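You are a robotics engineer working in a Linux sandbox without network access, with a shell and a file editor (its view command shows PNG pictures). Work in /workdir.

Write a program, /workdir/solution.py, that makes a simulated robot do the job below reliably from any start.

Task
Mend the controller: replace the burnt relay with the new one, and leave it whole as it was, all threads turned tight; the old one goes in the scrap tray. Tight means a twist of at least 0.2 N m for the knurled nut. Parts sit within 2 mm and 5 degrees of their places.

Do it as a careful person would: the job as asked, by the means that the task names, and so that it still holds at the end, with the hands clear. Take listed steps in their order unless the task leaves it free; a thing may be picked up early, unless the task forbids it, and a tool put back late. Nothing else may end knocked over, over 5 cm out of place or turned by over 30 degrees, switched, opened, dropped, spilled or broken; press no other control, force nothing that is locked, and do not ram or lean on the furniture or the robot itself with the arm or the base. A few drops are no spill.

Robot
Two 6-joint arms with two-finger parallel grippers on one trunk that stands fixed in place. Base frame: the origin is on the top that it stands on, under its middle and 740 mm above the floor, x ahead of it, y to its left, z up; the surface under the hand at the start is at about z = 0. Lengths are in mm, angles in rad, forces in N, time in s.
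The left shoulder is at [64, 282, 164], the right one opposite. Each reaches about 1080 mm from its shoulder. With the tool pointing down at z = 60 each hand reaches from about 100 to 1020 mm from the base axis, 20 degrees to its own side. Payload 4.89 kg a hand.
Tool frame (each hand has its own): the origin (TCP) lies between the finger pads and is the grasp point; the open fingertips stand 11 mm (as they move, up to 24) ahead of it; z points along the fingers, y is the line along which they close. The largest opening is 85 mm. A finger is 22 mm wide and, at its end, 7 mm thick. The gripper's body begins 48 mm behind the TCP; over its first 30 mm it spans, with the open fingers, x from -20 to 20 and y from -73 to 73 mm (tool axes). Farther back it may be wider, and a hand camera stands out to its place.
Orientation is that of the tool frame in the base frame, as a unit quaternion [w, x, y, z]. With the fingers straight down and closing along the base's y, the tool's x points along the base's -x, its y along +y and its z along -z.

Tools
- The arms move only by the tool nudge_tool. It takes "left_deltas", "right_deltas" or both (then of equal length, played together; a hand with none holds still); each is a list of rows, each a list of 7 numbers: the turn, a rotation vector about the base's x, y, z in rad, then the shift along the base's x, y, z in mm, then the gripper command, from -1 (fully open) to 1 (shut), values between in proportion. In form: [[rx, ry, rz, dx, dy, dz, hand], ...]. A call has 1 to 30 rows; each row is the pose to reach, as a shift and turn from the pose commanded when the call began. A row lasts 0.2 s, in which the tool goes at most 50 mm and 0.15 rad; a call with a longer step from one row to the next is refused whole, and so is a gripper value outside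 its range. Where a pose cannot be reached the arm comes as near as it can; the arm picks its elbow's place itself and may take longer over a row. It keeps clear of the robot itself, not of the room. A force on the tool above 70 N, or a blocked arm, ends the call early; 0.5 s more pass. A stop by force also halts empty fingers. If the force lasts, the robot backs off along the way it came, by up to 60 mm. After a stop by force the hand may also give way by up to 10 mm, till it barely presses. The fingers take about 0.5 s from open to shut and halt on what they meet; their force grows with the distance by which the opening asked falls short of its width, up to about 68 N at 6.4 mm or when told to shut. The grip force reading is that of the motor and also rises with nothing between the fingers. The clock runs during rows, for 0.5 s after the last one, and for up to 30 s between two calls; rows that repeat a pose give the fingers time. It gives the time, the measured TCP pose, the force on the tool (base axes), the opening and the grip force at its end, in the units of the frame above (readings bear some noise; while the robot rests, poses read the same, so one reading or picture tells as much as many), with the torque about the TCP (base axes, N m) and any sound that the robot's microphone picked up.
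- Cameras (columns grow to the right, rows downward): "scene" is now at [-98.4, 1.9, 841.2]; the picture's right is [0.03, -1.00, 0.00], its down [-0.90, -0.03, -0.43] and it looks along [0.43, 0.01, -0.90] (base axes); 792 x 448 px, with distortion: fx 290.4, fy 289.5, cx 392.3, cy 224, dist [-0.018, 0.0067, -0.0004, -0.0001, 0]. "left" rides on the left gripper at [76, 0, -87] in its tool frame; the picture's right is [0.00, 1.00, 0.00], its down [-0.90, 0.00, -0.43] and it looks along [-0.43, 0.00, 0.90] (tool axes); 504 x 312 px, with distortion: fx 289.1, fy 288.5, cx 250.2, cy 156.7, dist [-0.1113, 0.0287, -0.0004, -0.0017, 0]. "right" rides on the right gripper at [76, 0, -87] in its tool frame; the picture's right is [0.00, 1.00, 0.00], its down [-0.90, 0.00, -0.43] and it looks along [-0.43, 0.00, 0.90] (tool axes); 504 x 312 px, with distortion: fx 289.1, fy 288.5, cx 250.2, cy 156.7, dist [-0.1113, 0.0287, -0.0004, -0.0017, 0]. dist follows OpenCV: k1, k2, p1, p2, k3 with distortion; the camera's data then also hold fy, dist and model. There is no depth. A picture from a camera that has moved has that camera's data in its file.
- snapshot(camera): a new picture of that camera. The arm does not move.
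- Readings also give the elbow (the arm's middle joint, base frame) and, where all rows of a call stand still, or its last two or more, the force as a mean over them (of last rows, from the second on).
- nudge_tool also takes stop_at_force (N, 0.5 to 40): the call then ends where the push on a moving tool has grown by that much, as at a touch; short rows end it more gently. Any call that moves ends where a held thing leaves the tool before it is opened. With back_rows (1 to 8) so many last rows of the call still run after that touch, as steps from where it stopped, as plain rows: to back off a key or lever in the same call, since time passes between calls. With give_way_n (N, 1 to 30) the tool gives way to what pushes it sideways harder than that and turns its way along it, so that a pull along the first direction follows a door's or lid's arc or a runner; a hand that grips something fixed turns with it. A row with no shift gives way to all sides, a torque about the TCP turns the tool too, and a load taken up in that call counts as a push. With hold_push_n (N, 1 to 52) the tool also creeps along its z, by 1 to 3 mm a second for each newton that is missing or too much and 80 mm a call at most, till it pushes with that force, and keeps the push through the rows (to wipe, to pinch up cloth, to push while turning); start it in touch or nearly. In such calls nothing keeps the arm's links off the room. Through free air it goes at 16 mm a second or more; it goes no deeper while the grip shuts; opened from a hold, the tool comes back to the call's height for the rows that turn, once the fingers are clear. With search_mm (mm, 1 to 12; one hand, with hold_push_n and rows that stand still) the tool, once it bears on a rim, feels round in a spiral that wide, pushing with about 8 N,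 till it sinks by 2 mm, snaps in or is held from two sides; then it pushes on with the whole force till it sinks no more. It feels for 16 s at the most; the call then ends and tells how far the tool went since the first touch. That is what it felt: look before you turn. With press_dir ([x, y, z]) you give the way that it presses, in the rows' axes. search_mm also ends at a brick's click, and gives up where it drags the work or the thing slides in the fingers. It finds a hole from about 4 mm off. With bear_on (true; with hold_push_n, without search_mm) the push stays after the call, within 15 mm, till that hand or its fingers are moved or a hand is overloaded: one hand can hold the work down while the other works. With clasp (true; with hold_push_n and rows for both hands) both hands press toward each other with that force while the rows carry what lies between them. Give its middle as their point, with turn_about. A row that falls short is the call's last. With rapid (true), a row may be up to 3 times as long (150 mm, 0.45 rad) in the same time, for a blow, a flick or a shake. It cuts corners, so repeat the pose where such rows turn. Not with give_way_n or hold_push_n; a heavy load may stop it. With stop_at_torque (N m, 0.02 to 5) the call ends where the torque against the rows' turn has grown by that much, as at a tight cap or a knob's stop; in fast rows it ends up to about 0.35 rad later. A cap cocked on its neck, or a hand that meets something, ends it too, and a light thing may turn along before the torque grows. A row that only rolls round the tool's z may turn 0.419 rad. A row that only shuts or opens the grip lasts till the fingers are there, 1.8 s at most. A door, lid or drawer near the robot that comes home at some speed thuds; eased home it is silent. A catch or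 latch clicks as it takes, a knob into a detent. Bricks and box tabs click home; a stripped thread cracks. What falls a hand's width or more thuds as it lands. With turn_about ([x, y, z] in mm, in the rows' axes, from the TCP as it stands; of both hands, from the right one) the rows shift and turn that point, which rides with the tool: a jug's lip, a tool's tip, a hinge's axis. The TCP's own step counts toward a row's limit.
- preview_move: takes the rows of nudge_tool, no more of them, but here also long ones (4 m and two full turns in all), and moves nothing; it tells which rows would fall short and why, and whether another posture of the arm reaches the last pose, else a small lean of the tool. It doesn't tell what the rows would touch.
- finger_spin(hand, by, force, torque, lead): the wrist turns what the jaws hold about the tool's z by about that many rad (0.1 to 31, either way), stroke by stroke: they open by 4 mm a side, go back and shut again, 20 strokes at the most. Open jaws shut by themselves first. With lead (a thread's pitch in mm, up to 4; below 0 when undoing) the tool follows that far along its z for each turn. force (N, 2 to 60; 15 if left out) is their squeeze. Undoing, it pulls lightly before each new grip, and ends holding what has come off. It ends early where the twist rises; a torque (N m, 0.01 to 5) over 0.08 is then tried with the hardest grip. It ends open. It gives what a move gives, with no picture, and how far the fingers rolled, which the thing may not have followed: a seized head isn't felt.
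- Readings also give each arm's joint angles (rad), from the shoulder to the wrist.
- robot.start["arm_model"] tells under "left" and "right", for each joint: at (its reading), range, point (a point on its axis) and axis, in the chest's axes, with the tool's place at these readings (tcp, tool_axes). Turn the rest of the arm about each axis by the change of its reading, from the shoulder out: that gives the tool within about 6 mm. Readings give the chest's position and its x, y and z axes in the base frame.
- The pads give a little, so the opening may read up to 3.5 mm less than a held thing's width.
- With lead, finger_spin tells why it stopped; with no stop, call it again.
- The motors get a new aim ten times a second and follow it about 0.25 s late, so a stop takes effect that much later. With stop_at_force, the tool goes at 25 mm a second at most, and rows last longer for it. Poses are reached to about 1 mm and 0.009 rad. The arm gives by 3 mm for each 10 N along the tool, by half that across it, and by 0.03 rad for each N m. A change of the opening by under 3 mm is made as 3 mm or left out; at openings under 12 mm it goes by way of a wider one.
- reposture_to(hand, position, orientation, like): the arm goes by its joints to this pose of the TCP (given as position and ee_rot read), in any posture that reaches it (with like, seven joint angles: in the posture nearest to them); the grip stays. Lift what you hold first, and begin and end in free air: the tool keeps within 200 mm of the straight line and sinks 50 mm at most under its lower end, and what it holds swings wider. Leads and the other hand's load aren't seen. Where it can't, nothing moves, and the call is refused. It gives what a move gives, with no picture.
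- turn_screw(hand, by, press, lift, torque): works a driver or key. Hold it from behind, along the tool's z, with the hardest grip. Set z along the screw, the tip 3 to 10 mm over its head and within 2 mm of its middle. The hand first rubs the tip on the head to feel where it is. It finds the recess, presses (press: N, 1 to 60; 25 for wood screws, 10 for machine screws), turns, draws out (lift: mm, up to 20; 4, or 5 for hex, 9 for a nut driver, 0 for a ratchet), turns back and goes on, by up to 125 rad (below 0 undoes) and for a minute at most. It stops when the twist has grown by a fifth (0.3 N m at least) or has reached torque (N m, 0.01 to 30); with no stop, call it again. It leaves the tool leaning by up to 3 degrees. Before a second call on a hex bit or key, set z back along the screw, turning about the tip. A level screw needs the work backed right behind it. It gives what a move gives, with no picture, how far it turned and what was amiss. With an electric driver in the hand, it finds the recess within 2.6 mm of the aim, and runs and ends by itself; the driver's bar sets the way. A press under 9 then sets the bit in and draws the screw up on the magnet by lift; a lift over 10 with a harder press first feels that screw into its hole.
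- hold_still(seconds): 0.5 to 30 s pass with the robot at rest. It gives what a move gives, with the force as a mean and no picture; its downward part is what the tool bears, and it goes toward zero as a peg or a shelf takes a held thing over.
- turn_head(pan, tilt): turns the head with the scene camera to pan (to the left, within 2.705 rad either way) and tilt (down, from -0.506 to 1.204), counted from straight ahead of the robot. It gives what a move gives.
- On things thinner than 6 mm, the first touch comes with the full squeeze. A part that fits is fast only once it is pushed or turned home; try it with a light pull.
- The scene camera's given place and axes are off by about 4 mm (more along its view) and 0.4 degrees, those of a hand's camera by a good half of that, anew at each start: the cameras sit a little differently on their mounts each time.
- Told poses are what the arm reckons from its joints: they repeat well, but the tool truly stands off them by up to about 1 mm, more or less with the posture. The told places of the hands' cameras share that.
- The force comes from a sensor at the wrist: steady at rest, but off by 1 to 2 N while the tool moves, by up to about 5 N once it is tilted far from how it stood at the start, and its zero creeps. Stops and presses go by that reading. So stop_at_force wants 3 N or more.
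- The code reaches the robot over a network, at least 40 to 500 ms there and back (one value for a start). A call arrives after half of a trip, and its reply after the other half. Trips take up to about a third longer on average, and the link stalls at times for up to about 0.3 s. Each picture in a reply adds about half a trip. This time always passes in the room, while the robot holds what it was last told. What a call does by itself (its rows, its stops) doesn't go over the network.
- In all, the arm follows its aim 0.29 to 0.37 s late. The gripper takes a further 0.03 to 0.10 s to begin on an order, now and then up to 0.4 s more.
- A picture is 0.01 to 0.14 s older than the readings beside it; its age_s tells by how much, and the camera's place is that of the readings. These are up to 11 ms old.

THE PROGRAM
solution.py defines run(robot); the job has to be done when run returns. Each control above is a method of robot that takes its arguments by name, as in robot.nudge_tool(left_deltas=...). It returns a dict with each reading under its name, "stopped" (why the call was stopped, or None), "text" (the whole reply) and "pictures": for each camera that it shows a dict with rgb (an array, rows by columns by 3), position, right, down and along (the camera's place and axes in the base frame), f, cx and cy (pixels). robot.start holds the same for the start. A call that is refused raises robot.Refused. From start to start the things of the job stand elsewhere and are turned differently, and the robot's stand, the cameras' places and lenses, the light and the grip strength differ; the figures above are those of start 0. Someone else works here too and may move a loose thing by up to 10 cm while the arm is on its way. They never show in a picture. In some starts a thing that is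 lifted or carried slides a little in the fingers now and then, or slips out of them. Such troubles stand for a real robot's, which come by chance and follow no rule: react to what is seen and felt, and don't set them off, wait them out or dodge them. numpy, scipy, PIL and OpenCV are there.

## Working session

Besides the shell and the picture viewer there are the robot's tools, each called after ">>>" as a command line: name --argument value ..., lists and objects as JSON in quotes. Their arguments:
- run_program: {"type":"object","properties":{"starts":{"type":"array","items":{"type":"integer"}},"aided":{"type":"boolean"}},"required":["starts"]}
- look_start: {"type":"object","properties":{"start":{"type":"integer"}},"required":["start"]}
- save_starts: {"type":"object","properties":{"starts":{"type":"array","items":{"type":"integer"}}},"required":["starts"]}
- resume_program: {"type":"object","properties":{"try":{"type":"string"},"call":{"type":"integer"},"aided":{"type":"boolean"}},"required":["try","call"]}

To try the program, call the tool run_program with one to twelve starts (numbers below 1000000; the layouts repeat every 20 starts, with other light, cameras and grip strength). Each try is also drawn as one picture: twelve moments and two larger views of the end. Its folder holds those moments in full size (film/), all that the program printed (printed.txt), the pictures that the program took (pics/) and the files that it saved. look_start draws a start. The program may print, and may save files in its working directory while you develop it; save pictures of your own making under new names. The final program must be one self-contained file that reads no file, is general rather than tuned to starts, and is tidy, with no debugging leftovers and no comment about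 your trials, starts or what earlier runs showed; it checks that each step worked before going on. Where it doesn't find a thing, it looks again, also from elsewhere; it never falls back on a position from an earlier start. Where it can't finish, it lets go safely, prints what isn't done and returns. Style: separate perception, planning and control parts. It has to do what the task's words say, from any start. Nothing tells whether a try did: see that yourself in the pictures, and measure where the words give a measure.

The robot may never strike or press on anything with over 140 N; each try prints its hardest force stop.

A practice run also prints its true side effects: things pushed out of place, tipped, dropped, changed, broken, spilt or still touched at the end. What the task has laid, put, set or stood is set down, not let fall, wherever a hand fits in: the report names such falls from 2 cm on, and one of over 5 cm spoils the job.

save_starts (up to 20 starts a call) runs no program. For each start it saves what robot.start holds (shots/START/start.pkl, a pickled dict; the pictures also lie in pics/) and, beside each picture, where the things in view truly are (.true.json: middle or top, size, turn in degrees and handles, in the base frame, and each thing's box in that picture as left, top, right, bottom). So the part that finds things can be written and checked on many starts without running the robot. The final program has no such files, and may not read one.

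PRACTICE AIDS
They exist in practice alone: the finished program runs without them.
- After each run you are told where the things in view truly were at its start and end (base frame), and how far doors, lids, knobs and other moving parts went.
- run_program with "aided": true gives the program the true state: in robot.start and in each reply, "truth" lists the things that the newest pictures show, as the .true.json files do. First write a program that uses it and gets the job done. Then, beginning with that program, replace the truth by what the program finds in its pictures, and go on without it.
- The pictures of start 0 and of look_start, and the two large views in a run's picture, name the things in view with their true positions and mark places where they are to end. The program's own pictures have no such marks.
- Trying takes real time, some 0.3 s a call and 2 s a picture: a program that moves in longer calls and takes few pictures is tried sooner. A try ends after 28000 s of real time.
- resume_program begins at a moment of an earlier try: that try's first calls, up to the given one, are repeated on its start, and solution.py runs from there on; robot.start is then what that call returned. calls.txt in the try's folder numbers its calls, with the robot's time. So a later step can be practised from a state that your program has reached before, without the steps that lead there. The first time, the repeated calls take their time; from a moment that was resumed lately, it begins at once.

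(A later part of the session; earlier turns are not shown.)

```bash
cd /workdir && cat dev/src/e_plan.py dev/src/f_control.py
```

```text
# ======================================================================================
# Planning
# ======================================================================================

class Arm:
    """What an arm's build implies for a pose of its tool."""

    def __init__(self, model, chest):
        points, axes = np.array(model["point"]), np.array(model["axis"])
        tcp, along = np.array(model["tcp"]), np.array(model["tool_axes"])[2]
        self.foot, self.shoulder = points[0, :2], points[0] + chest
        self.upper_arm, self.forearm = length(np.cross(np.diff(points[2:5], axis=0), axes[1]))
        self.hand_length = (tcp - points[5]) @ along
        self.offset = (tcp - self.hand_length * along - points[0]) @ axes[1]
        self.roll_limit = model["range"][6][1] - 0.17
        # the wrist keeps this far from the mast, the other arm's foot and its own
        self.pillars = [(np.zeros(2), 165), (self.foot * [1, -1], 250), (self.foot, 275)]

    def wrist(self, tool):
        """The wrist's middle, the way from there to the forearm's end and the arm's side."""
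        middle = place_of(tool) - self.hand_length * tool[:3, 2]
        out = middle[:2] - self.foot
        heading = bearing(out) - np.arcsin(np.clip(self.offset / length(out), -1, 1))
        side = np.array([-np.sin(heading), np.cos(heading), 0.0])
        back = np.cross(side, tool[:3, 2])
        return middle, back / length(back), -np.sign(self.offset) * side

    def roll(self, tool):
        """The angle of the last joint, counted anticlockwise as seen from behind the tool."""
        back = self.wrist(tool)[1]
        return np.arctan2(back @ tool[:3, 1], back @ tool[:3, 0])

    def between(self, start, end, step, turn_step):
        """Poses on the straight way, turning the way round that the last joint allows."""
        way = place_of(end) - place_of(start)
        lean = swing(start[:3, 2], end[:3, 2])
        unrolled = moved_to(turn(*lean) @ start, place_of(end))
        twist = self.roll(start) + wrapped(self.roll(unrolled) - self.roll(start)) - self.roll(end)
        count = int(max(length(way) / step, np.hypot(length(lean), twist) / turn_step)) + 1
        return [moved_to(turn(*lean * t) @ start @ turn(z=twist * t), place_of(start) + way * t)
                for t in np.arange(1, count + 1) / count]

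    def suits(self, tool):
        """Whether the pose is well within reach and keeps the wrist off the robot itself."""
        middle = self.wrist(tool)[0][:2]
        return (all(length(middle - pillar) > radius for pillar, radius in self.pillars)
                and length(middle - self.foot) < 790 and abs(self.roll(tool)) <= self.roll_limit + 0.02)

    def links(self, tool):
        """Points on the underside of the wrist and the forearm, which feel no touch."""
        middle, back, side = self.wrist(tool)
        end = middle + 100 * back + 127 * side
        span = length(self.shoulder - end)
        inward = (self.shoulder - end) / span
        bend = np.arccos(np.clip((self.forearm ** 2 + span ** 2 - self.upper_arm ** 2) / (2 * self.forearm * span), -1, 1))
        raised = np.cross(inward, side)
        to_elbow = inward * np.cos(bend) + raised * np.sign(raised[2]) * np.sin(bend)
        balls = np.r_[[middle], np.linspace(middle + 100 * back, end, 3), end + np.outer((70, 140, 210), to_elbow)]
        return np.concatenate(balls[:, None] + 78 * HALF_BALL)

    def bulk(self, tool, opening):
        """Points that fill the hand and bound the arm."""
        half, tip = opening / 2, fingertip(opening)
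        jaw = filled([((-11, 11), (half, half + 11), (tip - 38, tip)),
                      ((-14, 14), (half, half + 30), (tip - 70, tip - 44))])
        return np.r_[carried(tool, np.r_[jaw, jaw * [1, -1, 1], HAND_BODY]), self.links(tool)]


def filled(boxes, spacing=18):
    return np.concatenate([corners(*(np.linspace(a, b, int((b - a) / spacing) + 2) for a, b in box))
                           for box in boxes])


def finger_ends(tool, opening):
    half, tip = opening / 2, fingertip(opening)
    return carried(tool, filled([((-11, 11), (y, y + 8), (tip - 30, tip)) for y in (half, -half - 8)], 7))


def off_the_mat(tool, opening):
    """The tool, raised as far as its fingers need to clear the mat."""
    return shift(z=max(1 - finger_ends(tool, opening)[:, 2].min(), 0)) @ tool


HAND_BODY = filled([((-20, 20), (-73, 73), (-78, -48)), ((-36, 36), (-36, 36), (-290, -95)),
                    ((-57, -32), (-18, 18), (-120, -81)), ((32, 96), (-21, 21), (-113, -81))])
HALF_BALL = np.concatenate([circle(np.sin(n * 30 * DEG), z=-np.cos(n * 30 * DEG), count=1 + 5 * n) for n in range(4)])
TALLEST = 280.0
HOVER = 60.0                                    # from where a part is looked at before it is taken
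HELPER_ROOM = (-75, 75), (-200, 0), (0, 1)      # beside the controller, kept free for the second hand
MOST_LEAN = 46 * DEG
LEAN_COST = 200.0


class Bench:
    """A height map of the bench: what pictures have not shown to be bare mat counts as occupied."""

    CELL = 5.0
    CORNER = np.array([-150.0, -700.0])

    def __init__(self, parts, left_foot, right_foot):
        self.cells = self.CORNER + self.CELL * np.moveaxis(np.mgrid[:200, :300], 0, -1)
        self.unknown = np.full(self.cells.shape[:2], TALLEST)
        self.back = self.cells[..., 0].max()        # posts and rails stand behind the mat's far edge
        self.parts = parts
        self.controller = None
        # what it costs to put something down in a cell: the hands are cramped close to the robot
        self.awkward = sum(12 * np.maximum(radius - length(self.cells - middle), 0)
                           for middle, radius in ((left_foot, 315), (right_foot, 335), ((0, 0), 205)))
        self.awkward += 12 * np.maximum(110 - self.cells[..., 0], 0) + np.maximum(-self.cells[..., 1], 0)

    def avoid(self, pose):
        """Note that a part could not be taken from here."""
        self.awkward += 400 * (length(self.cells - pose[:2, 3]) < 50)

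    def carve(self, view):
        """Nothing stands where the mat shows through."""
        mat = view.mat.astype(np.float32)
        for level in np.r_[0:100:8, 100:TALLEST:20]:
            higher = self.unknown > level
            points = np.c_[self.cells[higher], np.full(higher.sum(), level)]
            self.unknown[higher] = np.where(view.read(mat, view.project(points)) > 0.5, level, self.unknown[higher])
        bands, _ = ndimage.label((self.unknown == 0).sum(axis=1) * self.CELL > 60)
        if bands.any():
            self.back = self.cells[bands == np.bincount(bands)[1:].argmax() + 1, 0, 0].max()

    def explain(self, pose, box, margin):
        """Forget the unknown bulk around something that is now known."""
        (x0, x1), (y0, y1), (z0, z1) = box
        wider = (x0 - margin, x1 + margin), (y0 - margin, y1 + margin), (z0 - margin, z1 + margin)
        self.unknown[self._footprint(pose, wider)] = 0

    def _index(self, points):
        index = np.round((np.asarray(points)[..., :2] - self.CORNER) / self.CELL).astype(int)
        return tuple(np.moveaxis(np.clip(index, 0, np.array(self.unknown.shape) - 1), -1, 0))

    def _footprint(self, pose, box):
        rows, columns = self._index(carried(pose, corners(*box)))
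        mask = np.zeros(self.unknown.shape, np.uint8)
        return cv2.fillConvexPoly(mask, cv2.convexHull(np.c_[columns, rows].astype(np.int32)), 1) > 0

    def _solids(self, without):
        solids = [] if self.controller is None else [(self.controller, box) for box in OPEN_CONTROLLER]
        return solids + [(part.pose, box) for part in self.parts if part is not without and part.pose is not None
                         for box in part.bulk or [part.box()]]

    def heights(self, without=None):
        """The fronts of unknown things are taken to rise straight up to a bin's height, and then to lean back."""
        heights = np.pad(ndimage.median_filter(self.unknown, 3)[1:-1, 1:-1], 1, constant_values=TALLEST)
        heights = np.minimum(heights, 80 + self.CELL * ndimage.distance_transform_edt(heights > 0, (2, 40)))
        for pose, box in self._solids(without):
            heights = np.maximum(heights, self._footprint(pose, box) * carried(pose, corners(*box))[:, 2].max())
        return ndimage.maximum_filter(heights, 3)

    def intrusion(self, heights, points, margin):
        """How deep the points reach into what stands on the bench, or nearer to it than the margin."""
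        below = heights[self._index(points)]
        return max(0.0, (below + np.where(below > 0, margin, 0) - points[:, 2]).max())

    def crowding(self, points, without):
        """How deep the points reach into the sides of known things, or nearer to them than 2 mm."""
        depth = -2.0
        for pose, box in self._solids(without):
            local, (low, high) = carried(inv(pose), points), np.transpose(box)
            depth = max(depth, np.minimum(local - low, high - local).min(axis=1).max())
        return depth + 2

    def open_at(self, place):
        """Whether a part could lie here, rather than be printed on something that stands here."""
        return np.median(self.unknown[self._index(place + circle(45))]) < 20

    def bare_at(self, place, part):
        """Whether the part could lie on the mat here."""
        return self.open_at(place) and self.crowding([(*place[:2], 2)], part) < 2

    def was_clear(self, places):
        """Whether nothing unknown stood at these places, so that a part can have fallen there."""
        return ndimage.maximum_filter(self.unknown, 5)[self._index(places)] < places[..., 2]

    def free_places(self, part, attitudes, near):
        """Poses in which the part can be set on the bare mat, the handiest first."""
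        taken = (self.heights(part) > 0) | self._footprint(self.controller, HELPER_ROOM)
        room = ndimage.distance_transform_edt(~taken) * self.CELL
        spots = self.cells[::4, ::4][room[::4, ::4] > 25]
        places = []
        for cost, attitude in attitudes:
            origin = part.resting(attitude, 0, 0)
            outline = carried(origin, filled([part.box()], 30))[:, :2]
            clearance = room[self._index(spots[:, None] + outline)].min(axis=1)
            costs = (cost + length(spots - near[:2]) + 8 * np.maximum(40 - clearance, 0)
                     + self.awkward[self._index(spots)])
            places += [(c, shift(*spot) @ origin) for c, spot in zip(costs[clearance > 12], spots[clearance > 12])]
        return cheapest_first(places)

    def overreach(self, arm, tool):
        """By how much the arm comes too near to the bench's back."""
        return max(arm.bulk(tool, 85)[:, 0].max() + 30 - self.back, 0)

    def allows(self, heights, arm, tool):
        """Whether the arm behind the hand has room, at this pose and drawn back from it."""
        back = tool @ shift(z=-HOVER)
        return (arm.suits(tool) and not self.overreach(arm, back)
                and not self.intrusion(heights, np.r_[arm.links(tool), arm.links(back)], 2))

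    def kept_clear(self, arm, tool):
        """The pose, moved so that the wrist keeps off the robot itself and the bench's back."""
        for pillar, radius in arm.pillars:
            out = arm.wrist(tool)[0][:2] - pillar
            tool = shift(*out * max((radius + 10) / length(out) - 1, 0)) @ tool
        return shift(x=-self.overreach(arm, tool)) @ tool

    def route(self, arm, start, goal, opening, load=None, load_pose=None):
        """Way points that lead up, across and down, as low as is safe."""
        heights = ndimage.maximum_filter(self.heights(load), 5)
        across = [self.kept_clear(arm, pose) for pose in arm.between(start, goal, 40, 0.28)[:-1]]
        best = None
        for level in np.arange(max(start[2, 3], min(goal[2, 3], 200)), 400, 15):
            way = [shift(z=max(level - pose[2, 3], 0)) @ pose for pose in (start, *across, goal)]
            points = [arm.bulk(pose, opening) for pose in way]
            if load:
                points += [carried(pose @ load_pose, filled([load.box()])) for pose in way]
            cost = 20 * self.intrusion(heights, np.concatenate(points), 12) + level
            if best is None or cost < best[0]:
                best = cost, way
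            if cost == level:
                break
        return (best[1] if best else across) + [goal]


def cheapest_first(options):
    return [option for _, option in sorted(options, key=lambda entry: entry[0])]


def alike(tool, other):
    """Whether two tool poses put the fingers in much the same places."""
    return gap(tool, other)[0] < 9 and abs(np.diag(inv(tool) @ other)).min() > np.cos(20 * DEG)


def grasp_pose(part, grip, closing, approach, along=0.0):
    tool = shift(*carried(part.pose @ shift(y=along), grip.spot) + approach * (grip.bite - fingertip(grip.width)))
    tool[:3, :3] = np.c_[np.cross(closing, approach), closing, approach]
    return tool


def grasps_from_above(part, grips=None, leans=(0,), plays=(0,)):
    """Grasps with their costs, closing along those of the part's axes that do not stand steeply."""
    grasps = []
    for grip, sign, lean in itertools.product(grips or part.grips, (1, -1), leans):
        closing, handle = sign * part.pose[:3, :3] @ grip.axis, part.pose[:3, :3] @ (grip.spot * (grip.axis == 0))
        if abs(closing[2]) > 0.75:
            continue
        down = closing * closing[2] - UP
        approach = turn(*closing * lean)[:3, :3] @ down / length(down)
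        if approach @ handle <= -0.75 * length(handle):
            grasps += [(grip.cost + LEAN_COST * length(swing(approach, -UP)) + abs(along),
                        grasp_pose(part, grip, closing, approach, along)) for along in {grip.play * n for n in plays}]
    return grasps


def any_grasps(part):
    """Grasps of all kinds; a lean costs as much when the part is laid down as when it is taken."""
    grasps = []
    for cost, tool in grasps_from_above(part, None, np.array([0, 15, -15, 30, -30, 44, -44]) * DEG, (0, 1, -1)):
        later = LEAN_COST * min(length(swing(-tool[:3, 2], part.pose[:3, :3] @ top)) for top in part.tops)
        for x in (0, 6, -6):
            wanted = tool @ shift(x=x)
            grasp = off_the_mat(wanted, part.opening_for(tool))
            grasps.append((np.hypot(cost, later) + 5 * abs(x) + 25 * gap(grasp, wanted)[0], grasp))
    return grasps


def stands(relay):
    return relay.pose[2, 2] > 0.7


def relay_grasps(relay):
    """Grasps that lead on to plugging the relay in.

    A standing relay is taken so that the fingers stay out of the gaps to its neighbours; any other
    half way between its upper face and the one that is to come up next.
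    """
    if stands(relay):
        return grasps_from_above(relay, relay.grips[:1])
    faces = [relay.pose[:3, 2]] if relay.pose[2, 2] > -0.7 else [*relay.pose[:3, :2].T, *-relay.pose[:3, :2].T]
    tools = [grasp_pose(relay, relay.grips[0], np.cross(UP, face), -(UP + face) / np.sqrt(2)) for face in faces]
    return [(0, shift(z=2) @ tool @ shift(z=1.5)) for tool in tools]


def yawed(attitude, count=12, cost=40):
    """The attitude turned about the upright in even steps, with costs for turning."""
    return [(cost * abs(wrapped(yaw)), turn(z=yaw) @ attitude) for yaw in np.arange(count) * 2 * np.pi / count]


def laid_flat(part, tool, load_pose):
    """The attitude nearest to lying flat that a hand can give its load without leaning too far."""
    flat = levelled(tool @ load_pose, part.tops, -tool[:3, 2])
    lean = swing((flat @ inv(load_pose))[:3, 2], -UP)
    return turn(*lean * (1 - MOST_LEAN / max(length(lean), MOST_LEAN))) @ flat


def lookouts(place, height=170, yaws=range(0, 360, 30)):
    """Tool poses, with costs, from which the hand's camera has a clear view of the place."""
    return [(2 * abs(x - 15) + abs(y), shift(place[0], place[1], height) @ turn(z=yaw * DEG) @ DOWN @ shift(x, y))
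            for yaw, x, y in corners(yaws, (15, -55, 65), (0, -70, 70, -140, 140))]


# ======================================================================================
# Control
# ======================================================================================

ROW_TIME = 0.2


class Link:
    """Passes calls to the robot and keeps its newest readings."""

    def __init__(self, robot):
        self.robot = robot
        self.reply = robot.start
        self.hands = [Hand(self, side) for side in ("left", "right")]

    def call(self, name, **arguments):
        try:
            self.reply = getattr(self.robot, name)(**arguments)
        except self.robot.Refused as refusal:
            raise Trouble(f"the robot refused a move: {refusal}") from None
        fell_short = "out of reach" in self.reply["text"]
        if self.reply["stopped"] or fell_short or name != "nudge_tool":
            for hand in self.hands:
                hand.aim = hand.pose
        for hand in self.hands:
            hand.check_load()
        if fell_short:
            raise Blocked("a pose was out of reach")
        return self.reply["stopped"]

    def heard(self, sound):
        return any(line.startswith("heard") and sound in line for line in self.reply["text"].splitlines())

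    def picture(self, camera):
        return self.robot.snapshot(camera=camera)["pictures"][camera]


class Hand:
    """One arm with its gripper and camera."""

    def __init__(self, link, side):
        self.link, self.side = link, side
        self.arm = Arm(link.reply["arm_model"][side], link.reply["chest position"])
        self.aim = self.pose                # the pose last asked for
        self.trail = [self.aim]             # the poses of the last move
        self.asked_opening = 85.0
        self.mount_error = np.eye(4)        # of the camera
        self.load = None                    # the part held,
        self.load_pose = None               # its pose in the tool frame
        self.load_width = None              # and the opening that it keeps

    def reading(self, name):
        return np.array(self.link.reply[f"{self.side}_{name}"], float)

    @property
    def pose(self):
        pose = shift(*self.reading("position"))
        pose[:3, :3] = Rotation.from_quat(np.roll(self.reading("ee_rot"), -1)).as_matrix()
        return pose

    @property
    def force(self):
        return self.reading("wrist_force")

    @property
    def opening(self):
        return float(self.reading("gripper_width"))

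    def look(self):
        return View(self.link.picture(self.side), self.mount_error, self.pose, self.opening)

    def check_load(self):
        if self.load and self.opening < self.load_width - 3:
            part, self.load = self.load, None
            part.pose, part.fitted, part.fallen = self.pose @ self.load_pose, False, True
            raise Trouble(f"the {part.name} slipped out of the fingers")

    def _rows(self, poses):
        """The rows for these poses; their rotation vectors run on past a half turn."""
        grip = float(np.clip(1 - 2 * self.asked_opening / 85, -1, 1))
        rows, last = [], np.zeros(3)
        for pose in poses:
            short = turn_of(pose @ inv(self.aim))
            long = short * (1 - 2 * np.pi / max(length(short), 1e-9))
            last = short if length(short - last) <= length(long - last) else long
            rows.append([*map(float, last), *map(float, place_of(pose) - place_of(self.aim)), grip])
        return rows

    def reaches(self, poses):
        """Whether the robot finds that it can go through these poses; nothing moves."""
        route = [self.aim]
        for pose in poses:
            route += self.arm.between(route[-1], pose, 250, 1.2)
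        rows = self._rows(route[1:])
        while len(rows) > 30:
            del rows[1:-3:3]
        try:
            reply = self.link.robot.preview_move(**{f"{self.side}_deltas": rows})
        except self.link.robot.Refused:
            return False
        return "fall short" not in reply["text"]

    def play(self, poses, **options):
        """Go through closely spaced poses. Gives the reason if the robot stops early."""
        while poses:
            batch = list(itertools.takewhile(lambda pose: gap(self.aim, pose)[1] < 2.9, poses[:30]))
            rows, poses, self.aim = self._rows(batch), poses[len(batch):], batch[-1]
            stopped = self.link.call("nudge_tool", **{f"{self.side}_deltas": rows}, **options)
            if stopped:
                return stopped
        return None

    def move(self, *targets, speed=200, rest=0, **options):
        """Go straight from target to target. Gives the reason if the robot stops early."""
        poses = [self.aim]
        for target in targets:
            if target is targets[-1] or not np.allclose(target, poses[-1]):
                poses += self.arm.between(poses[-1], target, speed * ROW_TIME, 0.145)
        self.trail = poses
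        return self.play(poses[1:] + poses[-1:] * rest, **options)

    def go(self, *targets, **options):
        """A move through free air. If it is stopped, the hand goes a little way back."""
        stopped = self.move(*targets, **options)
        if stopped:
            reached = np.argmin([np.dot(gap(self.pose, pose), (1, 200)) for pose in self.trail])
            self.move(*self.trail[:max(reached, 1)][:-4:-1], speed=80)
            raise Blocked(f"a move was stopped: {stopped}")

    def settle(self, target, speed=60):
        """A move through free air that ends at rest."""
        self.go(target, speed=speed, rest=2)

    def feel(self, target, force=5, speed=25):
        """Move toward the target; True if a touch ends the move."""
        return bool(self.move(target, speed=speed, stop_at_force=force))

    def lower_onto(self, tool, force=4):
        """Sink till touching, which is expected at this pose; True if it came."""
        return self.feel(shift(z=5) @ tool, force) or self.feel(shift(z=-6) @ tool, force, speed=8)

    def set_opening(self, opening):
        self.asked_opening = opening
        self.move(self.aim)

    def roll(self, angle, rise=0.0, then=(), axis=None, **options):
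        """Turn about the upright through `axis` while rising, then go to the further heights."""
        start = self.aim
        count = int(abs(angle) / 0.41) + 1
        steps = [(angle * n / count, rise * n / count) for n in range(1, count + 1)]
        steps += [(angle, rise + extra) for extra in then]
        axis = place_of(start) if axis is None else axis
        poses = [shift(z=z) @ about(axis, turn(z=a)) @ start for a, z in steps]
        rows, self.aim = self._rows(poses), poses[-1]
        return self.link.call("nudge_tool", **{f"{self.side}_deltas": rows}, **options)
```

```bash
cd /workdir && cat dev/src/g_work.py
```

```text
# ======================================================================================
# Handling parts
# ======================================================================================

OVER_PLACE = 22.0       # from where a part is lowered by feel
RELEASE_GAP = 12.0


class Worker:
    """Finds, takes, carries and sets down parts."""

    def __init__(self, robot, parts):
        self.link = Link(robot)
        self.left, self.right = self.link.hands
        self.bench = Bench(parts, self.left.arm.foot, self.right.arm.foot)
        self.busy = {self.left, self.right}         # hands that are not at rest beside the work
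        self.chosen = None                          # the tool pose that a hand is being taken to
        self.botched = []                           # those after which something went wrong

    # ---- moving and looking

    def rest(self, hand):
        if hand in self.busy:
            foot = hand.arm.foot
            self.travel(hand, shift(foot[0] + 370, foot[1] + 100 * np.sign(foot[1]), 350) @ DOWN, alone=False)
            self.busy.discard(hand)

    def make_room_for(self, hand):
        self.rest(self.right if hand is self.left else self.left)

    def route(self, hand, goal):
        width = max(hand.opening, hand.asked_opening)
        return self.bench.route(hand.arm, hand.aim, goal, width, hand.load, hand.load_pose)

    def travel(self, hand, goal, opening=None, alone=True):
        if alone:
            self.make_room_for(hand)
        if opening is not None:
            hand.asked_opening = opening
        self.busy.add(hand)
        hand.go(*self.route(hand, goal), speed=120 if hand.load else 220, rest=1)

    def look(self, hand):
        view = hand.look()
        self.bench.carve(view)
        return view

    def glance(self):
        view = View(self.link.picture("scene"))
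        self.bench.carve(view)
        return view

    def overview(self):
        self.rest(self.right)
        self.rest(self.left)
        return self.glance()

    def choose(self, hand, options, part=None, leeway=12):
        """Of tool poses with costs, the best that the hand can take up, touching nothing but the part."""
        heights = self.bench.heights(part)
        rated = []
        for cost, tool in options:
            opening = hand.load_width + RELEASE_GAP if hand.load else part.opening_for(tool) if part else 85
            intrusion = self.bench.intrusion(heights, hand.arm.bulk(tool, opening), 2)
            failures = sum(alike(tool, other) for other in self.botched)
            if intrusion < leeway and failures < 3 and self.bench.allows(heights, hand.arm, tool):
                if intrusion:
                    cost += 15 * intrusion + 60 * self.bench.crowding(finger_ends(tool, opening), part)
                roll = hand.arm.roll(tool)
                cost += 15 * abs(roll - hand.arm.roll(hand.aim)) + 60 * (abs(roll) > 2.6)
                rated.append((cost + 150 * failures, tool))
        if rated:
            self.make_room_for(hand)
        for tool in cheapest_first(rated)[:12]:
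            if self.can_reach(hand, tool):
                self.chosen = tool
                return tool
        return None

    def can_reach(self, hand, tool):
        """Whether the arm can come to the pose, draw back from it and rise."""
        back = tool @ shift(z=-HOVER)
        way_in = self.route(hand, shift(z=OVER_PLACE) @ tool if hand.load else back)
        return hand.reaches([*way_in, tool, back, shift(z=max(200 - back[2, 3], 0)) @ back])

    def look_from(self, options, hands):
        for hand in hands:
            tool = self.choose(hand, options)
            if tool is not None:
                self.travel(hand, tool, None if hand.load else 85)
                self.chosen = None
                return self.look(hand)
        return None

    def look_over(self, place):
        return self.look_from(lookouts(place), self.link.hands)

    def look_around(self, place):
        """Views of the place from several sides, all with the same camera."""
        sides = [lookouts(place, 190, (yaw, yaw - 25, yaw + 25)) for yaw in (-150, -60, 30, 120)]
        for hand in self.link.hands:
            views = [view for options in sides if (view := self.look_from(options, [hand]))]
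            if len(views) > 1:
                return views
        return []

    # ---- finding

    def look_alikes(self, part):
        """The other parts in sight that a picture may show in the same colour."""
        def is_alike(other):
            in_sight = not other.fitted or other.name == "lid"
            return other.size == part.size or in_sight and (other.colour == "grey") == (part.colour == "grey")

        return [other for other in self.bench.parts
                if other is not part and other.pose is not None and other.grips and not other.fallen and is_alike(other)]

    def is_other(self, part, pose):
        return any(other.size == part.size and gap(pose, other.pose)[0] < 13 for other in self.look_alikes(part))

    def spot(self, view, part, near, radius):
        """Look for a part that lies level on the mat; True if its pose is now known."""
        def possible(pose):
            return not part.grips or self.bench.bare_at(place_of(pose), part) and not self.is_other(part, pose)

        pose = find(view, part, near, radius, possible)
        if pose is not None:
            part.pose, part.fallen = pose, False
            self.bench.explain(pose, part.box(), 14)
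        return pose is not None

    def spot_anyhow(self, views, part, near):
        """Look for a part that may lie anyhow; True if its pose is now known."""
        likely = [] if part.pose is None else [part.pose]
        likely += [self.bench.controller @ part.seat @ shift(z=z) for z in (0, 8) if part.seat is not None]
        pose = find_anyhow(views, part, near, likely, self.look_alikes(part), self.bench.was_clear)
        if pose is None or self.is_other(part, pose):
            return False
        flat = part.resting(levelled(pose, part.tops), *pose[:2, 3])
        part.fallen = length(carried(flat - pose, part.shell[0].points)).max() > 3.5
        part.pose = pose if part.fallen else flat
        self.bench.explain(pose, part.box(), 8)
        return True

    def look_for(self, part, place, closely, leads):
        """True if the part shows near the place. Otherwise other places worth a look are added to `leads`."""
        view = None if closely and part.fallen else self.look_over(place)
        if view and not part.fallen and self.spot(view, part, place, 170):
            return True
        views = self.look_around(place) if closely and part.grips else []
        if views and self.spot_anyhow(views, part, place) or any(self.spot(v, part, place, 110) for v in views):
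            return True
        for view in filter(None, [view, *views]):
            leads += filter(self.bench.open_at, hints(view, part, place, 220)[:1])
        return False

    def search(self, part):
        """Look at the last known place, then where the head sees a hint, then all over the bench."""
        near = place_of(self.bench.controller if part.pose is None else part.pose)
        visited, leads = [], []

        def found_at(places):
            while places and len(visited) < 12:
                place = places.pop(0)
                if all(length(place[:2] - other[:2]) > 35 for other in visited):
                    visited.append(place)
                    if self.look_for(part, place, True, leads):
                        return True
            return False

        if part.pose is not None and found_at([near]):
            return
        if found_at(hints(self.overview(), part, near, 450) + leads):
            return
        for step in np.r_[circle(120, count=6), circle(270, count=12)]:
            if self.look_for(part, near + step, False, leads) or found_at(leads):
                return
        raise Lost(f"the {part.name} cannot be found")

    # ---- taking and setting down

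    def pick(self, hand, part, grasps, leeway=12):
        """Take a loose part after a fresh look at it; False if none of the grasps fits."""
        tool, searched = self.choose(hand, grasps(part), part, leeway), False
        for _ in range(6):
            if tool is None:
                return False
            self.travel(hand, tool @ shift(z=-HOVER), part.opening_for(tool))
            if not part.fallen:
                if not self.spot(self.look(hand), part, place_of(part.pose), 130) and not searched:
                    searched = True
                    self.search(part)
                if part.fallen:
                    raise Trouble(f"the {part.name} does not lie level")
                tool = self.choose(hand, grasps(part), part, leeway)
            if tool is not None and np.less(gap(tool @ shift(z=-HOVER), hand.aim), (20, 20 * DEG)).all():
                self.grasp(hand, part, tool)
                self.lift(hand)
                self.chosen = None
                return True
        raise Trouble(f"the {part.name} does not stay where it was seen")

    def take(self, part):
        """Get a loose part into either hand, in any way. Gives the hand."""
        for leeway, hand in itertools.product((12, 40), self.link.hands):
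            if hand.load is part or self.pick(hand, part, any_grasps, leeway):
                return hand
        part.fallen = True
        raise Trouble(f"no hand can get at the {part.name}")

    @staticmethod
    def botch(part, what):
        """The trouble to raise for a failed grasp; a loose part is then looked for afresh."""
        part.fallen = not part.fitted
        return Trouble(f"{what} the {part.name}")

    def grasp(self, hand, part, tool):
        hand.settle(tool @ shift(z=-38 if part.fallen else -22), speed=150)
        if hand.feel(tool):
            near_side = carried(inv(hand.pose) @ part.pose, part.shell[0].points)[:, 2].min()
            if gap(hand.pose, tool)[0] > 6 and (part.fallen or fingertip(hand.opening) - near_side < 5):
                raise self.botch(part, "the fingers met something on the way to")
            hand.go(hand.aim @ shift(z=-1.5))
        self.close_on(hand, part)

    def close_on(self, hand, part):
        hand.set_opening(0)
        if abs(hand.opening - part.grip_of(hand.pose).width) > 3:
            raise self.botch(part, "the fingers did not get")
        self.note_load(hand, part)

    @staticmethod
    def note_load(hand, part):
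        """The closing fingers centre the part and square it up."""
        held, grip, pads = inv(hand.pose) @ part.pose, part.grip_of(hand.pose), 18 * UP
        axis = held[:3, :3] @ grip.axis
        axis *= np.sign(axis[1])
        centred = shift(*axis * (axis @ (pads - carried(held, grip.spot)))) @ held
        hand.load_pose = find_gripped(hand.look(), part, about(pads, turn(*swing(axis, SIDES[1]))) @ centred)
        hand.load, hand.load_width = part, hand.opening

    def lift(self, hand):
        """Raise the held part, by feel, till it is clear of all around it."""
        part, start = hand.load, hand.aim
        body = carried(part.pose, filled([part.box()]))
        if hand.feel(shift(z=max(self.bench.intrusion(self.bench.heights(part), body, 5), 12)) @ start, 6):
            hand.feel(start, 10)
            self.release(hand, part.pose)
            raise self.botch(part, "something holds back")
        part.fitted = False

    @staticmethod
    def check_grip(hand):
        """See how the part sits in the fingers now. Gives the view."""
        view = hand.look()
        hand.load_pose = find_carried(view, hand.load, hand.load_pose)
        return view

    @staticmethod
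    def release(hand, pose):
        hand.load.pose, hand.load = pose, None
        hand.set_opening(hand.load_width + RELEASE_GAP)
        hand.settle(hand.aim @ shift(z=-HOVER), speed=150)

    def set_down(self, hand, pose):
        """Lower the held part from above its place till it rests there, and let go."""
        tool = off_the_mat(pose @ inv(hand.load_pose), hand.load_width)
        hand.go(shift(z=hand.aim[2, 3] - tool[2, 3]) @ tool, speed=150)
        if hand.lower_onto(tool) and hand.pose[2, 3] - tool[2, 3] > 4:
            hand.lower_onto(tool, force=14)
        if hand.pose[2, 3] - tool[2, 3] > 14:
            raise Trouble(f"the {hand.load.name} met something above its place")
        self.release(hand, pose)

    def set_aside(self, hand, attitude=None, next_grasps=grasps_from_above):
        """Set the held part on a free spot of the mat, where the left hand can take it as wanted."""
        part = hand.load
        heights = self.bench.heights(part)

        def free(arm, tool):
            if not self.bench.allows(heights, arm, tool):
                return False
            points = np.concatenate([arm.bulk(tool @ shift(z=-back), hand.load_width + RELEASE_GAP)
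                                     for back in (0, HOVER)])
            return self.bench.intrusion(heights, points + 10 * UP, 16) == 0

        attitudes = yawed(laid_flat(part, hand.pose, hand.load_pose) if attitude is None else attitude)
        refused = []
        for pose in self.bench.free_places(part, attitudes, place_of(hand.pose @ hand.load_pose)):
            tool = pose @ inv(hand.load_pose)
            if sum(gap(pose, other)[0] < 50 for other in refused) > 2 or not free(hand.arm, tool):
                continue
            later = [grasp for _, grasp in next_grasps(replace(part, pose=pose)) if free(self.left.arm, grasp)]
            if not later:
                continue
            if self.can_reach(hand, tool) and any(hand is self.right or self.can_reach(hand, g) for g in later[:3]):
                self.travel(hand, shift(z=OVER_PLACE) @ tool)
                self.check_grip(hand)
                return self.set_down(hand, pose)
            refused.append(pose)
        raise Trouble(f"there is no room to set the {part.name} down")

    def fetch(self, part, grasps=grasps_from_above):
        """Get a loose part into the left hand, moving it to a handier spot first if need be."""
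        for _ in range(4):
            if self.pick(self.left, part, grasps):
                return
            self.bench.avoid(part.pose)
            self.set_aside(self.take(part), next_grasps=grasps)
        raise Trouble(f"the left hand cannot get at the {part.name}")

    @staticmethod
    def relax(hand):
        """Stop pushing or pulling, and let go of anything that still sits in the controller."""
        if gap(hand.aim, hand.pose)[0] > 1.2:
            hand.go(hand.pose, speed=40)
        if hand.load and hand.load.fitted:
            hand.load = None
        if not hand.load and hand.asked_opening < hand.opening - 1:
            hand.set_opening(min(hand.opening + 9, 85))

    def blame(self, trouble):
        """Be slow to choose the last pose again, and never do so if the way there was blocked."""
        if self.chosen is not None:
            blocked = isinstance(trouble, Blocked) or "leant on" in self.link.reply["text"]
            self.botched += [self.chosen] * (3 if blocked else 1)
        self.chosen = None

    def back_off(self):
        """After a step that went wrong: free the fingers and draw them clear of the work."""
        for hand in self.busy:
            self.relax(hand)
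            if hand.aim[2, 3] < 150:
                hand.feel(shift(z=45) @ hand.aim if hand.load else hand.aim @ shift(z=-45), 15)

    def empty_hands(self):
        for hand in self.link.hands:
            if hand.load:
                self.set_aside(hand)
```

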